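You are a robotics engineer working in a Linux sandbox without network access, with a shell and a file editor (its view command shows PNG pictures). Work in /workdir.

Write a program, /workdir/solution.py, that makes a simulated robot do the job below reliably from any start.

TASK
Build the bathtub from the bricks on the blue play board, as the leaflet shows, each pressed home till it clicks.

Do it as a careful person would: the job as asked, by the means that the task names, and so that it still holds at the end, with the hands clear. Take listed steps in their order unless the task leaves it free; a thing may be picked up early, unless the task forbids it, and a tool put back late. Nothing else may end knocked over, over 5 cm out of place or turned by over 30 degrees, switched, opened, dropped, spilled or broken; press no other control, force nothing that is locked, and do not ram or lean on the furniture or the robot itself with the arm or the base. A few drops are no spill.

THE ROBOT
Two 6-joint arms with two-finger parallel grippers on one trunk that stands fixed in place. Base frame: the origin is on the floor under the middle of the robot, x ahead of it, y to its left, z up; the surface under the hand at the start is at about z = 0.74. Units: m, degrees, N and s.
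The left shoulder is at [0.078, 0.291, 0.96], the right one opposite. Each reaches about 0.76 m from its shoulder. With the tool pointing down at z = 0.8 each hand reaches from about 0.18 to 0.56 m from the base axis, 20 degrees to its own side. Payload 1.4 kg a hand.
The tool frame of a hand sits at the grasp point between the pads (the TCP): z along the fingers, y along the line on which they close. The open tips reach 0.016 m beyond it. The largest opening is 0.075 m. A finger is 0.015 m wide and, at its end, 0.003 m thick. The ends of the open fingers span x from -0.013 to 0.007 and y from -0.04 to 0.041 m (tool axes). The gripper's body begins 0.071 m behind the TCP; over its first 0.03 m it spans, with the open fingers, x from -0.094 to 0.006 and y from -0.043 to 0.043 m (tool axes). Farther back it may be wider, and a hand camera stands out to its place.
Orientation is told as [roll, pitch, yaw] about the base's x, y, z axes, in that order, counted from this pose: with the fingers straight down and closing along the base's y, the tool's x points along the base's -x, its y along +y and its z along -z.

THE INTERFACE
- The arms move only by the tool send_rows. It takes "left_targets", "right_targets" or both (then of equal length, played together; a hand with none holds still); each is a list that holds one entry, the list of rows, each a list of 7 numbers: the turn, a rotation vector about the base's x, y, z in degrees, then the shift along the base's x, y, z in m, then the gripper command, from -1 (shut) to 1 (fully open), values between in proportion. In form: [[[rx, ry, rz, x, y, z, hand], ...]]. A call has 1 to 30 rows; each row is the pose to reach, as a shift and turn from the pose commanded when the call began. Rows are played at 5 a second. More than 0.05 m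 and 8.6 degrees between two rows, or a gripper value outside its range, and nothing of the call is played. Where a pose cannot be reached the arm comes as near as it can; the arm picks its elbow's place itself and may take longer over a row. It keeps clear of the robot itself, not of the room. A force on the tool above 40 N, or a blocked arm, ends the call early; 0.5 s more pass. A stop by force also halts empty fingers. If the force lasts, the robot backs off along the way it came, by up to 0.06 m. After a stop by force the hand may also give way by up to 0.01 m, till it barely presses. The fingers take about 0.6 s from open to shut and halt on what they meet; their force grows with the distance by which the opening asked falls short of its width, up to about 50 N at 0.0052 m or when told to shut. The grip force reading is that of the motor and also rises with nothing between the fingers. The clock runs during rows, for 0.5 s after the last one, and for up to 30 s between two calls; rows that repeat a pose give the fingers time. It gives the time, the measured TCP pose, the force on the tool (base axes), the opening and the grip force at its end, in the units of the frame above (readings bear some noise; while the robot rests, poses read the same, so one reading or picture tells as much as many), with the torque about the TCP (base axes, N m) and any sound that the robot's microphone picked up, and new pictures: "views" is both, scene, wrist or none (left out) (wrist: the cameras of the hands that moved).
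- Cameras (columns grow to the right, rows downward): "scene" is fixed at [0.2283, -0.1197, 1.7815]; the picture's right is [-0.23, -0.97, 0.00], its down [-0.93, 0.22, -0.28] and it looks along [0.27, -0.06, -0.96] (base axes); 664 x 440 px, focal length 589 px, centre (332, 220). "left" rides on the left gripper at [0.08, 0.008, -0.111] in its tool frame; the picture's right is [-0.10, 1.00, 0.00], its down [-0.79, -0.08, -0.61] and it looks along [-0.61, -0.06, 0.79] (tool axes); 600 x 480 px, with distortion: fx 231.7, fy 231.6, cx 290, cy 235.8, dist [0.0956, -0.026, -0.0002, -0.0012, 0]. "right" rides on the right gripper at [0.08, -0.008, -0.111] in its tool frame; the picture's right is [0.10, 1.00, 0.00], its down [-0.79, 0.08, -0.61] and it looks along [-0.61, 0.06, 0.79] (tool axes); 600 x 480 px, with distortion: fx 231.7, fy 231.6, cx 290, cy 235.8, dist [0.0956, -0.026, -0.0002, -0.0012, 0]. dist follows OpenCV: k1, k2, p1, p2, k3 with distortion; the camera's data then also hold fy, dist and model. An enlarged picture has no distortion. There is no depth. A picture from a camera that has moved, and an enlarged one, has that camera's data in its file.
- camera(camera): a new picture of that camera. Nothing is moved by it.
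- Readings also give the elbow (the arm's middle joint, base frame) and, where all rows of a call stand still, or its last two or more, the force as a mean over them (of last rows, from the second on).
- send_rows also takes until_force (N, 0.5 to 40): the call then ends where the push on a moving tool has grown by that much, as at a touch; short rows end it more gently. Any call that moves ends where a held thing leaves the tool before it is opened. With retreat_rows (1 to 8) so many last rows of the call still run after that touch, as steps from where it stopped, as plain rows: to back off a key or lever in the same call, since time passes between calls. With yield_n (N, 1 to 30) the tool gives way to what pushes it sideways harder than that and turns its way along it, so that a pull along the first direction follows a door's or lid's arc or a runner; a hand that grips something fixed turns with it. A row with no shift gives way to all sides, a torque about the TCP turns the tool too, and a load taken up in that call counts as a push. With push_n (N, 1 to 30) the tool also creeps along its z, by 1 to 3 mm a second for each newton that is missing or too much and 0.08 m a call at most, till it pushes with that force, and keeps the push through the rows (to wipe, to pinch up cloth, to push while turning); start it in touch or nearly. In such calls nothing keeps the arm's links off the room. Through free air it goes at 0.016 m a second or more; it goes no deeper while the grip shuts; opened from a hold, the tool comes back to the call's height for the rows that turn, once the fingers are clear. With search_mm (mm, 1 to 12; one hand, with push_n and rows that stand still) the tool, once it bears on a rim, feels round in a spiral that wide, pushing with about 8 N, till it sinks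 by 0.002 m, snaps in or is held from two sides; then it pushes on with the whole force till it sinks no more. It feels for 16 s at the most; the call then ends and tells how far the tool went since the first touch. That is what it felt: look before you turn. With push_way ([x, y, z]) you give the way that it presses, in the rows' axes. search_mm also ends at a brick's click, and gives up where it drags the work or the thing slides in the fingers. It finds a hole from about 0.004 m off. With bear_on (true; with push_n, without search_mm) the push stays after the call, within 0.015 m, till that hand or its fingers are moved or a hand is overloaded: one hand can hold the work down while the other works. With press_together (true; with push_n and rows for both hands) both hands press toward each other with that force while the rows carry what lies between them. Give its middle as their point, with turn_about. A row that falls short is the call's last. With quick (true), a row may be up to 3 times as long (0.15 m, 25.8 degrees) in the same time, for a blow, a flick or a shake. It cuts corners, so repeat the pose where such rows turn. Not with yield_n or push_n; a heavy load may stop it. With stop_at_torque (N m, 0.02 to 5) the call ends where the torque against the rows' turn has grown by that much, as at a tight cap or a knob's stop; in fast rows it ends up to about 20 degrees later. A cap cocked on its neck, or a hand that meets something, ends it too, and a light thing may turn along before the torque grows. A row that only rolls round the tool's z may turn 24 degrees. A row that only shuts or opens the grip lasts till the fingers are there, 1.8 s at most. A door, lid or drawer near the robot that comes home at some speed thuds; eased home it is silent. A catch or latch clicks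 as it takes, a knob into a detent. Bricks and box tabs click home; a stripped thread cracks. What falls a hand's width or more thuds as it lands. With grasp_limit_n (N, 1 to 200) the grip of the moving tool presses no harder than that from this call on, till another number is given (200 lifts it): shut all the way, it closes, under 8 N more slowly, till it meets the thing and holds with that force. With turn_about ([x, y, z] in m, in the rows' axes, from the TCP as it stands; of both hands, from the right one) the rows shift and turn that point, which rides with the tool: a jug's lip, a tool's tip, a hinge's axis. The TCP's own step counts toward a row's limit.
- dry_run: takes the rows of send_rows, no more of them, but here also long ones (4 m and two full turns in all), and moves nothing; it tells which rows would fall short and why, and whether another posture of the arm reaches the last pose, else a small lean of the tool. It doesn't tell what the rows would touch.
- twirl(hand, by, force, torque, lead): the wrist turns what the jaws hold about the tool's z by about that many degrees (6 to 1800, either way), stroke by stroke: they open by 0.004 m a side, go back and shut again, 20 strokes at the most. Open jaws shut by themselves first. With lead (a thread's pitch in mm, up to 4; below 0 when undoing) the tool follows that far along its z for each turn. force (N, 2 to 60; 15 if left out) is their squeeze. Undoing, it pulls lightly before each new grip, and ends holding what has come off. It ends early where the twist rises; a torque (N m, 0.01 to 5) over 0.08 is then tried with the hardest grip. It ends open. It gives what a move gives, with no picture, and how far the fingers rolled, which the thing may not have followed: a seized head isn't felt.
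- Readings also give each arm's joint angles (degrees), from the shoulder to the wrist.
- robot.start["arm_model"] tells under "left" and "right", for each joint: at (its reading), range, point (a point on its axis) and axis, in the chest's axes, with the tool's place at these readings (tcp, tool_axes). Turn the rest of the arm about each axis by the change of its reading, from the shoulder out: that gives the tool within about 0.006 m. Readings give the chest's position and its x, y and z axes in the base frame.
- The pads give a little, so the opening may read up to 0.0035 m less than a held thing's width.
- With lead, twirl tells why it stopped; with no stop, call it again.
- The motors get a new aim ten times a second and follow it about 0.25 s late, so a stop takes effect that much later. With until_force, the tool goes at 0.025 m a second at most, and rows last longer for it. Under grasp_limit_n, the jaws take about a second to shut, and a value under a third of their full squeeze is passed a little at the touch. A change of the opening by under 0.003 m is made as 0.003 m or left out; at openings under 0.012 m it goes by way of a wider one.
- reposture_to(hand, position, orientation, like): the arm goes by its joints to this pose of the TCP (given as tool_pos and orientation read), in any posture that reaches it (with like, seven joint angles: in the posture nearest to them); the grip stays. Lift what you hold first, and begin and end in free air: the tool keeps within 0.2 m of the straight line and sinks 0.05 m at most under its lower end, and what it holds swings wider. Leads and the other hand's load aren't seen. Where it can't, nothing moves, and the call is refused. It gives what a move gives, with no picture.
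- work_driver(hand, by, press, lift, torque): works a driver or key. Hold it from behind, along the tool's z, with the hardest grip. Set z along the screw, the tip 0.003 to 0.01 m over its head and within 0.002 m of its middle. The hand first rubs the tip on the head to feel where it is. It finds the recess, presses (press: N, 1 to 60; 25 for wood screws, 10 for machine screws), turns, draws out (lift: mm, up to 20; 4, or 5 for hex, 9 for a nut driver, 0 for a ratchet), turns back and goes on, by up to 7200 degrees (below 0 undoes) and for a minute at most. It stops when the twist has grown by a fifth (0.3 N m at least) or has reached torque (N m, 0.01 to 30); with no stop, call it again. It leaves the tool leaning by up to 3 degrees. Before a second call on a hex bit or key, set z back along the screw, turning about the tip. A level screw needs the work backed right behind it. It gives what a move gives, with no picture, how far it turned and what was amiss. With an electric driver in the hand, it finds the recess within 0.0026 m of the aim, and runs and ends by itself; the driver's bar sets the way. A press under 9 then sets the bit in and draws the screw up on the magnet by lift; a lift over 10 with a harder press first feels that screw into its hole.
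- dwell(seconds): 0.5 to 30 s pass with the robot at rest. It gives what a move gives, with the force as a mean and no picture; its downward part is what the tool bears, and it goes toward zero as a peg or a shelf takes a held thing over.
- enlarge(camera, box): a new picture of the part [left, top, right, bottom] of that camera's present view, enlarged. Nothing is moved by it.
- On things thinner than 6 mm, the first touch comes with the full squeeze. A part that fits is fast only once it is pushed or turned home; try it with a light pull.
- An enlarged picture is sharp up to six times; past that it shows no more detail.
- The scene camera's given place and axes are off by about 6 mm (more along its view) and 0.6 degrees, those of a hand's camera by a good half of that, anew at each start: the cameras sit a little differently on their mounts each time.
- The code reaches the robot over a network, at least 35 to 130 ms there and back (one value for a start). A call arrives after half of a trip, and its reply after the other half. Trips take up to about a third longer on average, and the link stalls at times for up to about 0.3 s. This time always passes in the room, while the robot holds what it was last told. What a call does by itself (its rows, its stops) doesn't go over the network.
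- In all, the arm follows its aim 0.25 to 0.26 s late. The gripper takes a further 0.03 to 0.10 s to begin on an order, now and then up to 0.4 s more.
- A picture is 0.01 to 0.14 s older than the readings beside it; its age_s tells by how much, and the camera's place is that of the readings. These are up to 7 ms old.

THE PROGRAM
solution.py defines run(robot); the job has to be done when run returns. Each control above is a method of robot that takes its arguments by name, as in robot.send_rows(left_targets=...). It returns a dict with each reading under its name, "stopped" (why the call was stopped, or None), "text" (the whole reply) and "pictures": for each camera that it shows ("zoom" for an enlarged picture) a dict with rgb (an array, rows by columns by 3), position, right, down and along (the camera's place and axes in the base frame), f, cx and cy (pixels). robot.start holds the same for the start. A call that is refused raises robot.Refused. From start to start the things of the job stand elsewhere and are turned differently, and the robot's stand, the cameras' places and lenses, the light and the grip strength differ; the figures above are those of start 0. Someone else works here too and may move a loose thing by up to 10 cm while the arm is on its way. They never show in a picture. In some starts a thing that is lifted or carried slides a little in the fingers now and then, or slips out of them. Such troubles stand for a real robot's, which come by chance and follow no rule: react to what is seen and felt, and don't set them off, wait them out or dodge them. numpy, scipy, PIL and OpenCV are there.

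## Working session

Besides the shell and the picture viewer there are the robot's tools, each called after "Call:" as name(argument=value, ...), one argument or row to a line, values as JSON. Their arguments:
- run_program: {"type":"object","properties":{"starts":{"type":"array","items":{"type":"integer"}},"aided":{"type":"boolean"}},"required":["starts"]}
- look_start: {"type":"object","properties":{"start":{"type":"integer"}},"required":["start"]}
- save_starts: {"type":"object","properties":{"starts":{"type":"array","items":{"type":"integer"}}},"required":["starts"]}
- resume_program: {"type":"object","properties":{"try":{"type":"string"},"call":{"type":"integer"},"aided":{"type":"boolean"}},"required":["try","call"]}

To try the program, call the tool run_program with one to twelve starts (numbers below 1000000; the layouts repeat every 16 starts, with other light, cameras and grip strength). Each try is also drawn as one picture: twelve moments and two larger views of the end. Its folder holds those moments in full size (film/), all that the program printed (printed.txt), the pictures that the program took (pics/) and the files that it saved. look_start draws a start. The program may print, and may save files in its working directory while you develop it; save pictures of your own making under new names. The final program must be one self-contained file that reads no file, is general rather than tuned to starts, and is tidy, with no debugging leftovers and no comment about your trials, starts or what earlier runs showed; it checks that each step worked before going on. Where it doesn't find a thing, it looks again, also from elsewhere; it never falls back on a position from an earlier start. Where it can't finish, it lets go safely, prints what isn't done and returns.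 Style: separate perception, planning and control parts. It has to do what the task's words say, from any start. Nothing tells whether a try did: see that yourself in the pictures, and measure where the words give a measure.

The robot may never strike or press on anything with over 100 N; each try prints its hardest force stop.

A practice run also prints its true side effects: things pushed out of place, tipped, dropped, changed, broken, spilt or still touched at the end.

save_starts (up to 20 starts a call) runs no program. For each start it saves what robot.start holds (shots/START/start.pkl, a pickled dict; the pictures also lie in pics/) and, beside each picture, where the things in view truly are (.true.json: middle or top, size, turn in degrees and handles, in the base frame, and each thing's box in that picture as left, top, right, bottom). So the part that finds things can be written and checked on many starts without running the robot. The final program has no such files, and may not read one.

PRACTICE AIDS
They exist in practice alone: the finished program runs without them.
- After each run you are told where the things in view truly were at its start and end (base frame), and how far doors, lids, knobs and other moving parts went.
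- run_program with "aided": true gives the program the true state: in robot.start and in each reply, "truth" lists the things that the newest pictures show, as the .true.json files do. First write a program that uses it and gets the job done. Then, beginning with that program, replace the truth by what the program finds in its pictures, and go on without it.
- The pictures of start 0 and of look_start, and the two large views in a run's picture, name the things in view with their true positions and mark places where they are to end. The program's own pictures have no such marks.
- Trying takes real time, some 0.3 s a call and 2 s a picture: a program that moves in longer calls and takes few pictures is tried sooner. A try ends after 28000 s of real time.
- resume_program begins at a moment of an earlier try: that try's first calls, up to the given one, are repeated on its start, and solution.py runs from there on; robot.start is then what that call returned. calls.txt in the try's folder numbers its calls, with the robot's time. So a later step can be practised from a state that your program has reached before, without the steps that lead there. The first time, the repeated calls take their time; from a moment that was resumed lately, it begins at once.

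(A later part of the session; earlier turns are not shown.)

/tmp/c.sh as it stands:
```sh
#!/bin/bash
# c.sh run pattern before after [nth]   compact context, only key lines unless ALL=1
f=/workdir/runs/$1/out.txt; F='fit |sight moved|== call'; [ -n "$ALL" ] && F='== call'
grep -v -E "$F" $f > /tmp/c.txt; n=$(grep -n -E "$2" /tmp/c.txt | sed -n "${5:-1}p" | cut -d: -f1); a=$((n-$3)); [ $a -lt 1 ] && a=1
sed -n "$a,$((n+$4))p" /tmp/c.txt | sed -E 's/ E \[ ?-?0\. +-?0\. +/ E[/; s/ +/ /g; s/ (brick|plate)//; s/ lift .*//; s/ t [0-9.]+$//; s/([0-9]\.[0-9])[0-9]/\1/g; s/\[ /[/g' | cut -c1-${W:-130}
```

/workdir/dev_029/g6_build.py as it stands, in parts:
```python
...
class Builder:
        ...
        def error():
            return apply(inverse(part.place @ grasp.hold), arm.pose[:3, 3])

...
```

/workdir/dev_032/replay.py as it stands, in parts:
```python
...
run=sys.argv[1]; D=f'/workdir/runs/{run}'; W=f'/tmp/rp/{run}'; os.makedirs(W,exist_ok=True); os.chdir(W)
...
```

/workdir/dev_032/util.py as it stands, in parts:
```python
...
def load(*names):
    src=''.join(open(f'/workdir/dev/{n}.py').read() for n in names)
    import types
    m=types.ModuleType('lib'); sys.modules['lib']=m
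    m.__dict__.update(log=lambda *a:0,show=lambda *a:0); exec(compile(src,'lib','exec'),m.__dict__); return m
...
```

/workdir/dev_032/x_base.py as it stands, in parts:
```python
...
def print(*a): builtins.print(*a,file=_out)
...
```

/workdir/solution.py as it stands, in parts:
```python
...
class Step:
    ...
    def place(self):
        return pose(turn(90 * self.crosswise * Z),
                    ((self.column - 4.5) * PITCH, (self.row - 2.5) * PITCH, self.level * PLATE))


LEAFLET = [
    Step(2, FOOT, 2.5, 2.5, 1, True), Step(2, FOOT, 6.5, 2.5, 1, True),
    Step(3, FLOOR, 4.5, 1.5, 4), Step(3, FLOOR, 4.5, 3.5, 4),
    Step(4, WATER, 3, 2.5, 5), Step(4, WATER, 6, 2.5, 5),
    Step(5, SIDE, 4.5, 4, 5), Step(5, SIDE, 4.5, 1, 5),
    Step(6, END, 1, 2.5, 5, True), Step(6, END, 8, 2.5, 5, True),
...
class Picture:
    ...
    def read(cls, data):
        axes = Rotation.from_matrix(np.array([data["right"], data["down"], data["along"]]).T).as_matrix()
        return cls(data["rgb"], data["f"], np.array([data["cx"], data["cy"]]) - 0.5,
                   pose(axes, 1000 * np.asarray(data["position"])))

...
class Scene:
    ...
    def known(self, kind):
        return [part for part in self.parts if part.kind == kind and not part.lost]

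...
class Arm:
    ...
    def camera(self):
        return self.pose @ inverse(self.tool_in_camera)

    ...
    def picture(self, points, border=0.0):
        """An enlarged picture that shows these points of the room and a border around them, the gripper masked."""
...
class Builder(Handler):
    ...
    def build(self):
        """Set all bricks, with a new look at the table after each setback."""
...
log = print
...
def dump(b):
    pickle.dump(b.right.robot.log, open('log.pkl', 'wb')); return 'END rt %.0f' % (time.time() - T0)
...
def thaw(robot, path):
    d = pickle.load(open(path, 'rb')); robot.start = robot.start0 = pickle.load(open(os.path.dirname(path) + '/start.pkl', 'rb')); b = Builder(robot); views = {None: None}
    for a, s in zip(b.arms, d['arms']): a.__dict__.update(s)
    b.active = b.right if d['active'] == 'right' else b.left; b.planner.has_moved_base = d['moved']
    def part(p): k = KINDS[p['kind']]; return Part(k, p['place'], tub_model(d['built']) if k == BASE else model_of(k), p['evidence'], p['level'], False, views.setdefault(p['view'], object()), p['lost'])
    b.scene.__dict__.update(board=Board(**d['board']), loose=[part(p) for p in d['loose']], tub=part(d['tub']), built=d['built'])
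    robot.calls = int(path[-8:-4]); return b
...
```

View /tmp/m.jpg

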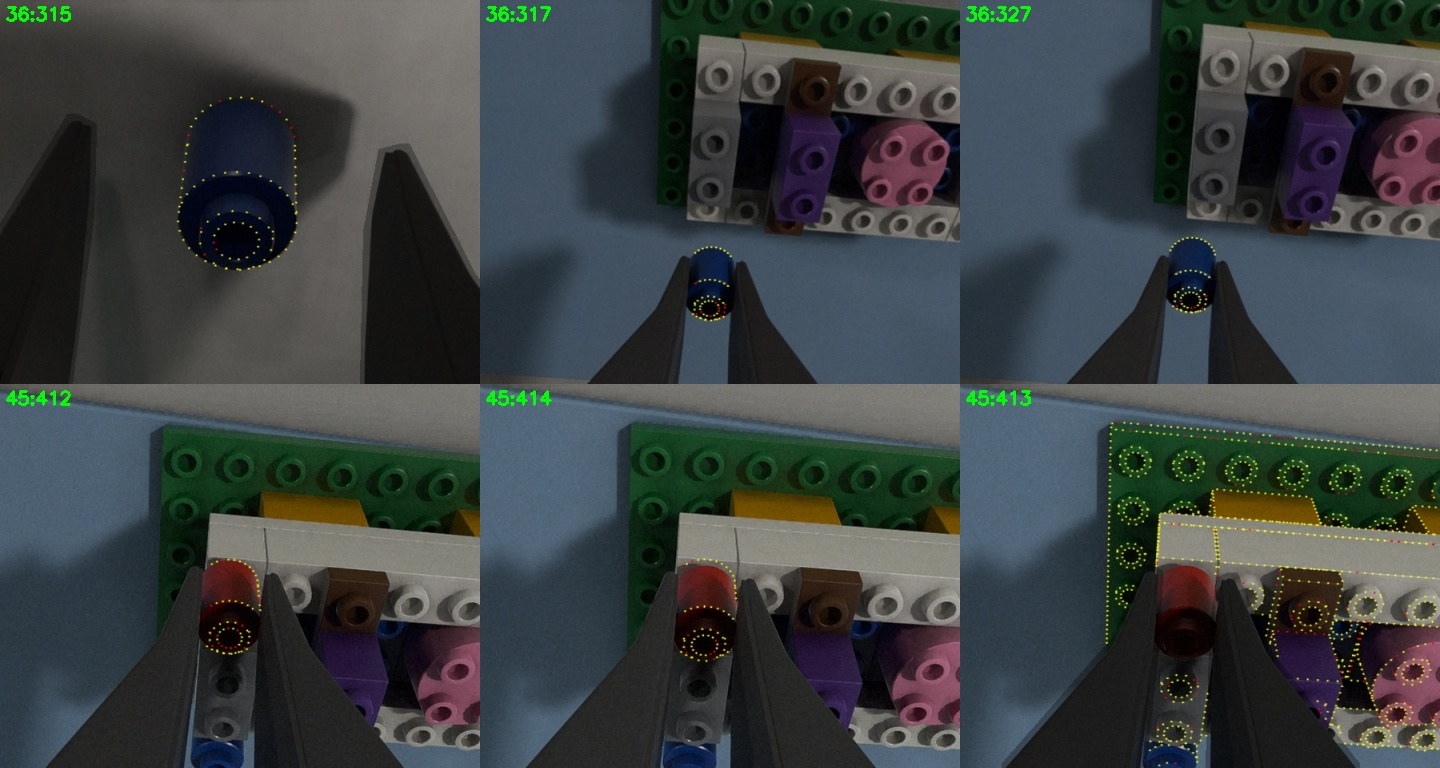

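```bash
cd /workdir/runs; /tmp/c.sh 032_start38 "SET grey 1x2" 2 60 1 | grep -v "^ hop" | sed -E 's/\] w .*//; s/ right .*dq.*\]//' | paste - - | cut -c1-170
```

```text
 at [-1.1 -2.2 1.1]	 shut w 14.9 of 15.4 from 39
SET grey 1x2	[279] held 0.7/0.6 slid [-0.0 0.2 -1.1 -0.3 -1.0 -0.7
 gauge [-1.7 -0.5 40.2 1.9 -3.5 0.3] h 37.9 x 0.3 lean 0.4 level None	[281] held 0.7/0.6 slid [-0.4 -0.0 0.5 0.1 0.1 0.0
 gauge [-0.6 -0.6 7.4 -0.0 0.2 -0.0] h 6.4 x 0.5 lean 0.0 level None	[283] held 0.7/0.5 slid [0.2 -0.0 -0.7 -0.0 -0.5 0.2
 gauge [-0.4 -0.6 5.4 -0. -0.3 -0.2] h 4.7 x 0.6 lean 0.0 level 4.1	[285] held 0.6/0.6 slid [-0.3 -0.5 0.6 1.4 0.2 0.3
 gauge [-1.3 -0.3 4.8 -1.2 -0. -0.6 ] h 2.9 x 0.2 lean 0.0 level 4.1	press 29 None
[287] held 0.6/0.6 slid [0.1 -0.3 -0.2 0.9 -0.1 -0.1	 gauge [-1.4 -0.8 5.0 -1.0 -0.1 0.2] h 2.9 x 0.6 lean 0.0 level 4.1
[289] held 0.6/0.6 slid [-0.1 -0.7 0.2 1.8 0.3 0.0	 gauge [-0.9 -0.8 4.8 -2.6 -0.0 0.1] h 3.3 x 0.6 lean 0.0 level 4.1
[291] held 0.5/0.5 slid [-0.2 -0.9 0.1 2.5 -0.1 0.2	 gauge [-0.4 -0.8 4.5 -4.8 -0.1 -0.0] h 3.7 x 0.7 lean 0.0 level 4.1
ANEW	[293] held 0.5/0.5 slid [-0.3 0.8 0.5 -2. 0.0 -0.2
 gauge [-1.2 1.0 6.6 1.6 0.1 0.2] h 5.2 x 1.2 lean 0.0 level None	[295] held 0.6/0.6 slid [-0.0 0. 0.0 0.0 -0.0 -0.1
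 gauge [0.0 -0.4 4.1 0.5 -0.2 -0.2] h 4.1 x 0.4 lean 0.0 level 4.1	press 29 None
[297] held 0.6/0.6 slid [0.3 0.1 -0.3 -0.7 0.0 0.4	 gauge [-0.3 -0.4 4.5 0.2 -0.0 -0.2] h 3.9 x 0.3 lean 0.0 level 4.1
[299] held 0.6/0.6 slid [-0.1 -0.6 -0.0 1.8 -0.2 0.1	 gauge [-0.0 -0.4 4.5 -1.3 -0.3 -0.4] h 4.3 x 0.4 lean 0.0 level 4.1
press 29 None	[301] held 0.6/0.6 slid [-0.0 0.2 0. -0.3 -0.0 -0.5
 gauge [-0.0 -0.3 4.6 0.2 -0.2 0.8 ] h 4.5 x 0.3 lean 0.0 level 4.1	[303] held 0.6/0.5 slid [0.3 -1.1 -0.5 2.1 -0.0 1.4 
 gauge [-0.5 -0.6 5.1 -1.5 -0.3 -0.5] h 4.2 x 0.5 lean 0.0 level 4.1	press 29 None
[305] held 0.6/0.6 slid [-0.0 0.1 0.1 -0.2 -0.0 0.1 	 gauge [-0.5 -0.7 5.2 0.3 -0.2 0.1 ] h 4.2 x 0.5 lean 0.0 level 4.1
[307] held 0.5/0.5 slid [-0.0 -0.4 -0.0 0.8 -0.0 0.2	 gauge [-0.3 -0.7 5.2 -0.4 -0.3 -0.1] h 4.4 x 0.6 lean 0.0 level 4.1
[309] held 0.5/0.5 slid [0.2 -0.6 -0.3 1.5 -0.1 0.4	 gauge [-0.3 -0.9 5.6 -1.8 -0.5 -0.5] h 4.8 x 0.7 lean 0.0 level 4.1
[311] held 0.5/0.5 slid [0.0 -0.6 -0.0 2.0 0.3 -0.4	 gauge [-0.7 -0.8 5.6 -3.6 -0.3 -0.0] h 4.3 x 0.5 lean 0.0 level 4.1
press 29 None	[313] held 0.5/0.5 slid [-0.1 2.1 0.8 -2.0 0.7 2.6
 gauge [-0.5 1.3 5.4 2.3 1.0 -2.6] h 5.3 x 1.4 lean 0.1 level 4.1	[315] held 0.5/0.5 slid [-0.1 -0.1 -0.1 -3.2 -0.9 -2.2
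 gauge [-2.6 -0.7 5.2 5.7 -0.5 2.2] h 1.8 x 0.4 lean 0.0 level 4.1	ANEW
[317] held 0.6/0.6 slid [2.9 1.2 -2.6 -3.2 1.9 -1.9	 gauge [-6.1 -0.8 9.2 3.2 2.3 2.0] h 0.6 x 0.9 lean 0.3 level None
[319] held 0.6/0.6 slid [0.9 -0.5 -1.3 0.8 0.0 0.4	 gauge [-5.2 -1.7 8.2 -0.8 0.6 -0.7 ] h 0.9 x 0.9 lean 0.0 level None
ANEW	[321] held 0.6/0.5 slid [0.1 -0.6 0.1 1.7 0.5 0.6
```

```bash
cd /workdir/runs; cat > /tmp/st.py <<'EOF'
import re,sys,glob,numpy as np,collections
np.set_printoptions(suppress=True,precision=1,linewidth=200)
R=collections.defaultdict(lambda:collections.defaultdict(list))
for f in sorted(glob.glob(f'/workdir/runs/{sys.argv[1]}_start*/out.txt')):
    built=0; g=[]; held=[]; inset=False; pre=None; np_=0
    for l in open(f):
        if l.startswith('SET '): g=[]; held=[]; inset=True; np_=0; pre=None
        m=re.search(r'gauge \[(.*?)\] h (\S+) x (\S+) lean (\S+)',l)
        if m: g.append([*map(float,m[1].split()),float(m[2]),float(m[3]),float(m[4])])
        m=re.search(r'held (\S+)/(\S+) slid \[(.*?)\]',l)
        if m and inset: held.append([float(m[1]),*map(float,m[3].split())])
        if l.startswith('press'):
            np_+=1
            if 'click' in l: pre=g[-1]
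        if l.startswith('DONE'):
            built+=1; r=R[built]; r['n'].append(len(g)); r['p'].append(np_); r['home'].append(g[-1]); r['first'].append(held[0]); r['jit'].append(np.std(np.array(held)[1:,3])); r['sc'].append(np.mean(np.array(held)[:,0])); r['ck'].append(int(l.split()[3]))
            if pre: r['pre'].append(pre)
for b,r in R.items():
    h=np.array(r['home']); p=np.array(r['pre']); f=np.array(r['first'])
    print(b,'n',sorted(r['n']),'pr',max(r['p']),'nock',r['ck'].count(0),'homez %.1f..%.1f h %.1f..%.1f x<%.2f'%(h[:,2].min(),h[:,2].max(),h[:,6].min(),h[:,6].max(),h[:,7].max()),'pre z %.1f..%.1f h %.1f..%.1f'%(p[:,2].min(),p[:,2].max(),p[:,6].min(),p[:,6].max()),'1st dz %.1f+-%.1f jit %.1f sc %.2f'%(f[:,3].mean(),f[:,3].std(),np.mean(r['jit']),np.mean(r['sc'])))
EOF
python /tmp/st.py 032
```

```text
1 n [4, 4, 5, 5, 5, 5, 5, 6, 6, 7, 10, 13] pr 4 nock 0 homez 0.2..0.3 h -0.0..0.0 x<0.06 pre z 3.3..4.3 h 3.2..3.8 1st dz -0.2+-0.3 jit 0.2 sc 0.82
2 n [5, 5, 5, 5, 5, 5, 5, 6, 6, 7, 8] pr 2 nock 0 homez 0.2..0.3 h -0.1..-0.0 x<0.05 pre z 3.2..3.6 h 3.4..3.6 1st dz -0.2+-0.3 jit 0.1 sc 0.82
3 n [4, 5, 5, 5, 5, 5, 5, 6, 6, 6, 6] pr 2 nock 0 homez -0.1..0.1 h -0.0..0.1 x<0.07 pre z 2.7..3.5 h 2.7..3.5 1st dz -0.2+-0.2 jit 0.1 sc 0.84
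4 n [4, 5, 5, 5, 5, 6, 6, 6, 6, 7, 7] pr 1 nock 0 homez -0.0..0.1 h -0.0..0.1 x<0.03 pre z 3.4..3.7 h 3.3..3.8 1st dz -0.0+-0.1 jit 0.0 sc 0.87
5 n [4, 5, 5, 5, 5, 5, 5, 6, 6, 7, 7] pr 1 nock 0 homez 0.0..0.3 h -0.0..0.1 x<0.08 pre z 3.0..3.7 h 3.5..4.0 1st dz 0.1+-0.1 jit 0.2 sc 0.78
6 n [4, 4, 4, 4, 5, 5, 5, 5, 6, 6, 7] pr 1 nock 0 homez 0.2..0.4 h 0.0..0.1 x<0.04 pre z 3.3..4.0 h 3.5..4.2 1st dz -0.1+-0.1 jit 0.2 sc 0.78
7 n [4, 4, 4, 5, 5, 5, 5, 6, 6, 7, 7] pr 2 nock 0 homez 0.4..0.6 h -0.1..-0.0 x<0.09 pre z 3.4..4.6 h 3.0..4.5 1st dz -0.6+-0.4 jit 0.2 sc 0.83
8 n [4, 4, 5, 5, 5, 5, 7, 7, 8, 11, 35] pr 2 nock 0 homez -0.1..1.1 h -0.2..0.0 x<0.17 pre z 3.3..4.5 h 2.9..3.6 1st dz -0.7+-0.5 jit 0.2 sc 0.80
9 n [6, 6, 6, 6, 6, 6, 7, 8, 8, 8, 13] pr 2 nock 0 homez 0.4..0.7 h -0.2..-0.0 x<0.12 pre z 3.1..4.6 h 2.3..4.0 1st dz 0.3+-0.8 jit 0.3 sc 0.79
10 n [6, 6, 6, 6, 6, 7, 7, 8, 8, 8, 13] pr 4 nock 0 homez 0.5..0.7 h -0.2..-0.0 x<0.25 pre z 3.0..5.4 h 2.4..3.8 1st dz -0.3+-0.4 jit 0.4 sc 0.79
11 n [5, 5, 5, 5, 5, 6, 8, 9, 10, 12, 12] pr 1 nock 0 homez -0.1..0.2 h -0.0..0.3 x<0.25 pre z 3.1..3.5 h 3.2..3.5 1st dz -0.0+-0.6 jit 0.2 sc 0.76
12 n [4, 4, 4, 5, 5, 5, 5, 5, 6, 6, 7] pr 2 nock 0 homez 0.1..0.8 h -0.1..0.1 x<0.30 pre z 2.1..4.1 h 2.5..3.4 1st dz -0.2+-0.4 jit 0.4 sc 0.77
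13 n [4, 5, 5, 5, 6, 6, 6, 7, 8, 25] pr 14 nock 0 homez 1.1..2.4 h -0.8..1.1 x<0.46 pre z 1.9..4.6 h 0.0..4.2 1st dz -0.2+-0.7 jit 0.6 sc 0.70
14 n [5, 6, 9, 12, 14, 28, 31, 36, 53] pr 16 nock 0 homez 0.3..4.1 h -0.8..0.5 x<0.82 pre z 2.9..4.4 h 2.9..3.9 1st dz 0.1+-0.6 jit 0.6 sc 0.67
15 n [5, 6, 7, 7, 9, 9, 12, 18] pr 2 nock 0 homez -4.7..1.2 h -0.7..1.3 x<0.19 pre z -2.3..4.5 h 2.0..3.8 1st dz 2.5+-0.7 jit 1.5 sc 0.79
16 n [6, 7, 7, 8, 9, 10] pr 2 nock 0 homez 1.3..3.0 h 0.1..0.7 x<0.45 pre z 3.9..5.8 h 3.3..4.0 1st dz 0.3+-0.6 jit 0.9 sc 0.71
17 n [6, 8, 9, 9] pr 4 nock 0 homez 1.1..2.6 h -0.8..-0.1 x<0.68 pre z 1.1..3.9 h -0.8..3.6 1st dz 0.2+-0.7 jit 1.1 sc 0.73
18 n [6, 7, 9, 9] pr 4 nock 0 homez -0.2..0.3 h -2.4..0.3 x<0.35 pre z 2.6..3.9 h 2.4..3.4 1st dz 0.3+-0.4 jit 0.7 sc 0.74
```

```bash
cd /workdir/runs; cat > /tmp/crop.py <<'EOF'
import sys,glob,cv2,numpy as np
ims=[]; run=None
for a in sys.argv[1:]:
    if 'start' in a: run=a; continue
    f=glob.glob(f'/workdir/runs/{run}/d{int(a):03d}_*.jpg')
    if not f: continue
    im=cv2.imread(f[0]); y,x=np.nonzero((im[...,0]<90)&(im[...,1]>200)&(im[...,2]>200)); cx,cy=int(np.clip(np.median(x),90,510)),int(np.clip(np.median(y),110,370))
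    im=cv2.resize(im[cy-110:cy+110,cx-90:cx+90],None,fx=2,fy=2,interpolation=cv2.INTER_CUBIC); im=np.clip(255*(im/255.)**0.7,0,255).astype(np.uint8); cv2.putText(im,f'{run[9:]}:{a}',(5,20),0,.6,(0,255,0),2); ims.append(im)
c=4
while len(ims)%c: ims.append(np.zeros_like(ims[0]))
cv2.imwrite('/tmp/m.jpg',np.vstack([np.hstack(ims[i:i+c]) for i in range(0,len(ims),c)]))
EOF
python /tmp/crop.py 032_start38 279 283 291 315; ls 032_start38/pics | wc -l;  ls 032_start38/pics | sed -n '400,404p'; cat /workdir/dev/replay.py
```

```text
1992
1194_zoom.png
1195_zoom.json
1195_zoom.png
1198_zoom.json
1198_zoom.png
# replay.py RUN : re-run the run's own solution on its recorded replies, dump the inputs of sight / gauge
import sys,os,pickle,glob,json,types,numpy as np
from PIL import Image
run=sys.argv[1]; D=f'/workdir/runs/{run}'; W=f'/tmp/rp/{run}'; os.makedirs(W,exist_ok=True); os.chdir(W)
src=open(D+'/solution.py').read()
m=types.ModuleType('sol'); sys.modules['sol']=m; exec(compile(src,'sol','exec'),m.__dict__)
L=pickle.load(open(D+'/log.pkl','rb')); start=pickle.load(open(sorted(glob.glob(D+'/s0*.pkl'))[0],'rb'))['start']
PICS=sorted(glob.glob(D+'/pics/*_zoom.json'),key=lambda p:int(os.path.basename(p).split('_')[0]))
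class End(BaseException): pass
class Fake:
    Refused=Exception
    def __init__(s): s.start=start; s.i=0; s.last=None
    def __getattr__(s,n):
        def f(**kw):
            if s.i>=len(L): raise End
            name,k,r=L[s.i]; s.i+=1; assert name==n,(s.i,name,n)
            r=dict(r)
            if n=='enlarge':
                p=PICS.pop(0)[:-5]; d=json.load(open(p+'.json')); d['rgb']=np.array(Image.open(p+'.png').convert('RGB')); r['pictures']={'zoom':d}; s.last=p
            return r
        return f
fake=Fake(); out=[]
m.show=lambda *a: m._n.__setitem__(0,m._n[0]+1)
m.keep=lambda *a: m._n.__setitem__(0,m._n[0]+1)
m.freeze=lambda *a: None
os.getcwd=lambda: D
B=m.Builder; g0,s0,p0=B.gauge,B.sight,m.Arm.picture; cams={}
def picture(a,pts):
    p=p0(a,pts); cams[fake.last]=p.camera.copy(); return p
m.Arm.picture=picture
def gauge(b,step,reach,brick=None):
    a=b.right; e=dict(what='gauge',run=run,n=m._n[0]+1,step=m.LEAFLET.index(step),reach=reach,tub=b.scene.tub.place.copy(),level=b.scene.tub.level,tic=a.tool_in_camera.copy(),width=a.width,clicks=a.clicks,
        hold=None if brick else b.held.hold.copy(),shut=None if brick else b.held.grasp.shut.copy(),brick=None if brick is None else brick.place.copy(),by_studs=None if brick else b.held.grasp.by_studs)
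    out.append(e)
    try: r=g0(b,step,reach,brick); e['error']=r.error.copy(); e['h']=r.centred_height; e['tub1']=b.scene.tub.place.copy(); e['hold1']=None if brick else b.held.hold.copy(); e['cam1']=a.camera; return r
    finally: e['pic']=fake.last; e['cam']=cams[fake.last]
def sight(b,a,part,reach,picture=None,screens=()):
    if picture is not None: return s0(b,a,part,reach,picture,screens)
    e=dict(what='sight',run=run,n=m._n[0]+1,kind=m.KINDS.index(part.kind),built=b.built,place=part.place.copy(),level=part.level,reach=reach,tic=a.tool_in_camera.copy(),width=a.width,
       others=[(m.KINDS.index(o.kind),o.place.copy()) for o in b.scene.parts if o is not part and m.norm(o.middle-part.middle)<130]); out.append(e)
    try: r=s0(b,a,part,reach); e['place1']=part.place.copy(); e['cam1']=a.camera; return r
    finally: e['pic']=fake.last; e['cam']=cams[fake.last]
B.gauge,B.sight=gauge,sight
m.CAP=1e9
try: m.run(fake)
except End: pass
pickle.dump(out,open(f'/tmp/rp/{run}.pkl','wb')); print(run,fake.i,len(L),len(out))
```

View /tmp/m.jpg

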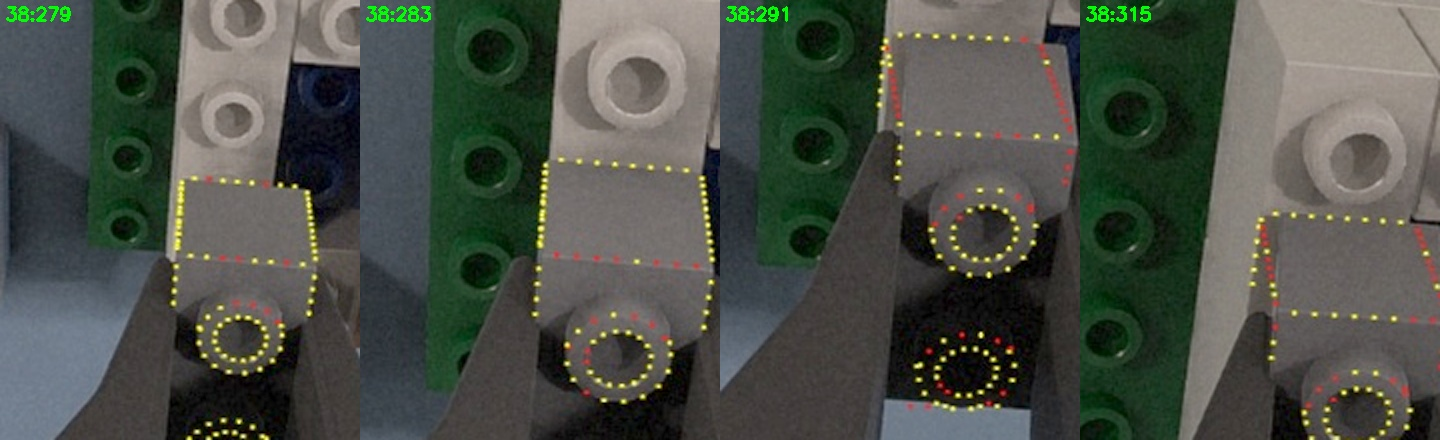

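```bash
cd /workdir/dev; cat > replay.py <<'EOF'
# replay.py RUN [built] : re-run the run's own solution on its recorded replies from a frozen state, dump the inputs of gauges
import sys,os,pickle,glob,json,types,numpy as np
from PIL import Image
run=sys.argv[1]; B0=int(sys.argv[2]); D=f'/workdir/runs/{run}'; W=f'/tmp/rp/{run}'; os.makedirs(W,exist_ok=True); os.chdir(W)
if os.path.exists('out.txt'): os.remove('out.txt')
m=types.ModuleType('sol'); sys.modules['sol']=m; exec(compile(open(D+'/solution.py').read(),'sol','exec'),m.__dict__)
L=pickle.load(open(D+'/log.pkl','rb'))
S=[f for f in sorted(glob.glob(D+'/s[0-9]*.pkl')) if pickle.load(open(f,'rb'))['built']>=B0][0]; i0=int(S[-8:-4])
PICS=sorted(glob.glob(D+'/pics/*_zoom.json'),key=lambda p:int(os.path.basename(p).split('_')[0]))
PICS=PICS[sum(n=='enlarge' for n,_,_ in L[:i0]):]
class End(BaseException): pass
class Fake:
    Refused=KeyError
    def __init__(s): s.i=i0; s.last=None; s.log=[]
    def __getattr__(s,n):
        def f(**kw):
            if s.i>=len(L) or L[s.i][0]!=n: raise End
            r=dict(L[s.i][2]); s.i+=1
            if n=='enlarge':
                p=PICS.pop(0)[:-5]; d=json.load(open(p+'.json')); d['rgb']=np.array(Image.open(p+'.png').convert('RGB')); r['pictures']={'zoom':d}; s.last=p
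            return r
        return f
fake=Fake(); out=[]; b=m.thaw(fake,S)
m.show=m.keep=m.freeze=lambda *a: None
B=m.Builder; g0,r0,p0,h0,k0=B.gauge,B.recover,B.press,B.sight_held,B.pick; st=dict(first=True,seq=0,act=None)
def recover(b):
    if st.pop('first',0): return
    if b.held is None and not b.scene.known(m.BASE): raise End
    r0(b)
def pick(b,a,part,grasp):
    r=k0(b,a,part,grasp)
    if r: st.update(seq=st['seq']+1,hold0=b.held.hold.copy(),act=None,pickpic=fake.last)
    return r
def press(b,step,reading,count): st['act']='regrip' if count>3 and count%2==0 else 'press'; p0(b,step,reading,count)
def held(b,picture,reach): st['cam']=picture.camera.copy(); return h0(b,picture,reach)
def gauge(b,step,reach):
    a=b.right; r=g0(b,step,reach)
    out.append(dict(run=run,seq=st['seq'],step=m.LEAFLET.index(step),reach=reach,tub=b.scene.tub.place.copy(),tic=a.tool_in_camera.copy(),width=a.width,clicks=a.clicks*(reach<20),hold0=st['hold0'],pickpic=st['pickpic'],
        hold=b.held.hold.copy(),shut=b.held.grasp.shut.copy(),by_studs=b.held.grasp.by_studs,cam=st['cam'],pic=fake.last,act=st['act'],error=r.error.copy(),h=r.centred_height)); st['act']=None
    return r
B.gauge,B.recover,B.press,B.sight_held,B.pick=gauge,recover,press,held,pick
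try: b.build()
except (End,m.Defeat): pass
pickle.dump(out,open(f'/tmp/rp/{run}.pkl','wb')); print(run,fake.i,len(L),len(out))
EOF
rm -rf /tmp/rp; time (echo 36 37 38 39 41 42 44 45 47 | tr ' ' '\n' | OMP_NUM_THREADS=1 OPENBLAS_NUM_THREADS=1 xargs -P2 -I{} timeout 270 python replay.py 032_start{} 6 2>&1 | tail -12)
```

```text
032_start36 803 804 85
032_start37 964 965 121
032_start38 850 1691 128
032_start39 805 1439 64
032_start42 931 1189 85
032_start41 942 1058 56
032_start45 836 837 136
032_start44 735 1519 67
032_start47 806 886 123
real	6m38.513s
user	11m9.130s
sys	0m18.629s
```

```bash
cd /workdir/runs; echo "--39"; /tmp/c.sh 032_start39 "red.*has slid" 16 12 1 | sed -E 's/\] w .*//; s/ right .*dq.*\]//' | cut -c1-110; echo "--44"; /tmp/c.sh 032_start44 "red.*has slid" 8 9 2 | sed -E 's/\] w .*//; s/ right .*dq.*\]//' | cut -c1-110
```

```text
--39
 shut w 14.5 of 15.4 from 39
[347] held 0.7/0.7 slid [-0.6 -0.2 -0.5 0.4 -0.1 -0. 
DOWN red 1x1 round [-2.8 2.8 -0.7 1.1 0.8 -0.0]
PICK red 1x1 round right at [377.6 -20.2 749.6 ] tilt 0 tool z [0. 0. -1.]
 at [-0.0 0.9 0.5]
 shut w 14.5 of 15.4 from 39
SET red 1x1 round
[353] held 0.7/0.7 slid [-0.6 0.2 0.4 -0.0 -0.5 -0. 
 gauge [-2.2 1.3 39.0 1.5 -0.9 0. ] h 36.2 x 1.5 lean -0.0 level None
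[355] held 0.6/0.6 slid [-0.3 -0.0 0.6 0.5 0.2 0. 
 gauge [-3.3 -1.0 22.3 -0.4 0.9 -0. ] h 17.3 x 0.7 lean 0.0 level None
[357] held 0.7/0.7 slid [0.1 0.0 -0.2 -0.2 -0.1 -0. 
 gauge [-3.1 0.0 9.8 0.2 0.2 0. ] h 5.4 x 0.3 lean -0.0 level None
[359] held 0.7/0.7 slid [1.9 -0.3 -3.5 -0.0 -1.1 -0. 
 gauge [-5.3 -0.4 7.5 0.0 -0.6 -0. ] h -0.0 x 0.0 lean -0.0 level None
ANEW
Looking again, because the red 1x1 round has slid in the fingers.
SETBACK call 710
[360] held 0.7/0.7 slid [-1.5 0.1 2.8 -0.1 0.4 -0. 
DOWN red 1x1 round [3.9 1. 5.7 0.2 -0.6 0.0]
[362] view gr60:77 re1:91
survey missing []
PICK green 6x10 right at [475.7 -178.1 750.2 ] tilt 0 tool z [-0. -0. -1.]
 HEARD pop None
 at [1.4 -1.0 0.7]
 shut w 63.0 of 63.4 from 75
[366] held 0.7/0.3 slid [-0.0 0.2 0.0 -0.0 0.1 -0.3
DOWN green 6x10 [-2.1 1.8 0.4 0.0 0.0 0.1]
PICK red 1x1 round right at [372.9 -223.2 750.1] tilt 3 tool z [-0.0 -0.0 -1. ]
--44
 hop [-0.2 -0.3 0. 0. ]
[349] held 0.7/0.7 slid [-0.0 0.0 0.1 -0.1 0.0 -0. 
 gauge [-1.3 -0.0 5.4 0.1 0.1 -0. ] h 3.5 x 0.1 lean -0.0 level 4.1
REGRIP
press 38 None
[351] held 0.6/0.6 slid [3.3 0.0 -1.6 0.0 -6.3 0.0
 gauge [-4.1 0.3 4.8 0.0 -6.1 -0. ] h -1.3 x 0.8 lean -0.0 level 4.1
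ANEW
Looking again, because the red 1x1 round has slid in the fingers.
SETBACK call 701
[352] held 0.6/0.6 slid [-2.7 0.6 1.8 -1.5 -3.9 -0.2
 HEARD click None
DOWN red 1x1 round [4.5 1.1 57.0 -1.2 -0.9 -0.6]
[355] view gr60:77 gr4:83
survey missing ['red 1x1 round']
[356] view gr60:40 gr2:81 gr4:79
survey missing ['red 1x1 round']
[357] view gr2:86 gr4:79
```

```bash
cd /workdir/dev; ls -la; wc -l g*.py x_dev.py; cat mk.sh
```

```text
total 208
drwxr-xr-x  2 agent agent  4096 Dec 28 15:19 .
drwxr-xr-x 10 agent agent  4096 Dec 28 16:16 ..
-rw-r--r--  1 agent agent  2248 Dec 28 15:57 g0_geom.py
-rw-r--r--  1 agent agent  3676 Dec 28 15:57 g0b_bricks.py
-rw-r--r--  1 agent agent 19482 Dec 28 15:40 g1_vision.py
-rw-r--r--  1 agent agent  4651 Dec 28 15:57 g2_kin.py
-rw-r--r--  1 agent agent 27178 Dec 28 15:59 g3_survey.py
-rw-r--r--  1 agent agent 24698 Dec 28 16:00 g4_plan.py
-rw-r--r--  1 agent agent 11450 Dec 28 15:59 g5_arm.py
-rw-r--r--  1 agent agent 18454 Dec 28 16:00 g6_build.py
-rw-r--r--  1 agent agent  1442 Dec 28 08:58 kin0.py
-rwxr-xr-x  1 agent agent   212 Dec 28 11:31 mk.sh
-rw-r--r--  1 agent agent   875 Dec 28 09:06 mont.py
-rw-r--r--  1 agent agent  1051 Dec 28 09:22 plot.py
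-rw-r--r--  1 agent agent   345 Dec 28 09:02 rec.py
-rw-r--r--  1 agent agent  2626 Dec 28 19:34 replay.py
-rw-r--r--  1 agent agent  1586 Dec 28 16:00 util.py
-rw-r--r--  1 agent agent  1037 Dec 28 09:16 x_arm0.py
-rw-r--r--  1 agent agent  2734 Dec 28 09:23 x_arm1.py
-rw-r--r--  1 agent agent 28186 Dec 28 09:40 x_base.py
-rw-r--r--  1 agent agent  3219 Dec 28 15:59 x_dev.py
-rw-r--r--  1 agent agent  5146 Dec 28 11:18 x_tail.py
    93 g0_geom.py
   102 g0b_bricks.py
   387 g1_vision.py
    89 g2_kin.py
   537 g3_survey.py
   486 g4_plan.py
   228 g5_arm.py
   385 g6_build.py
    47 x_dev.py
  2354 total
#!/bin/bash
cd /workdir/dev; cat g0_geom.py g0b_bricks.py g1_vision.py g3_survey.py g2_kin.py g4_plan.py g5_arm.py $(ls g6_*.py 2>/dev/null) "$@" > /workdir/solution.py; python -m py_compile /workdir/solution.py
```

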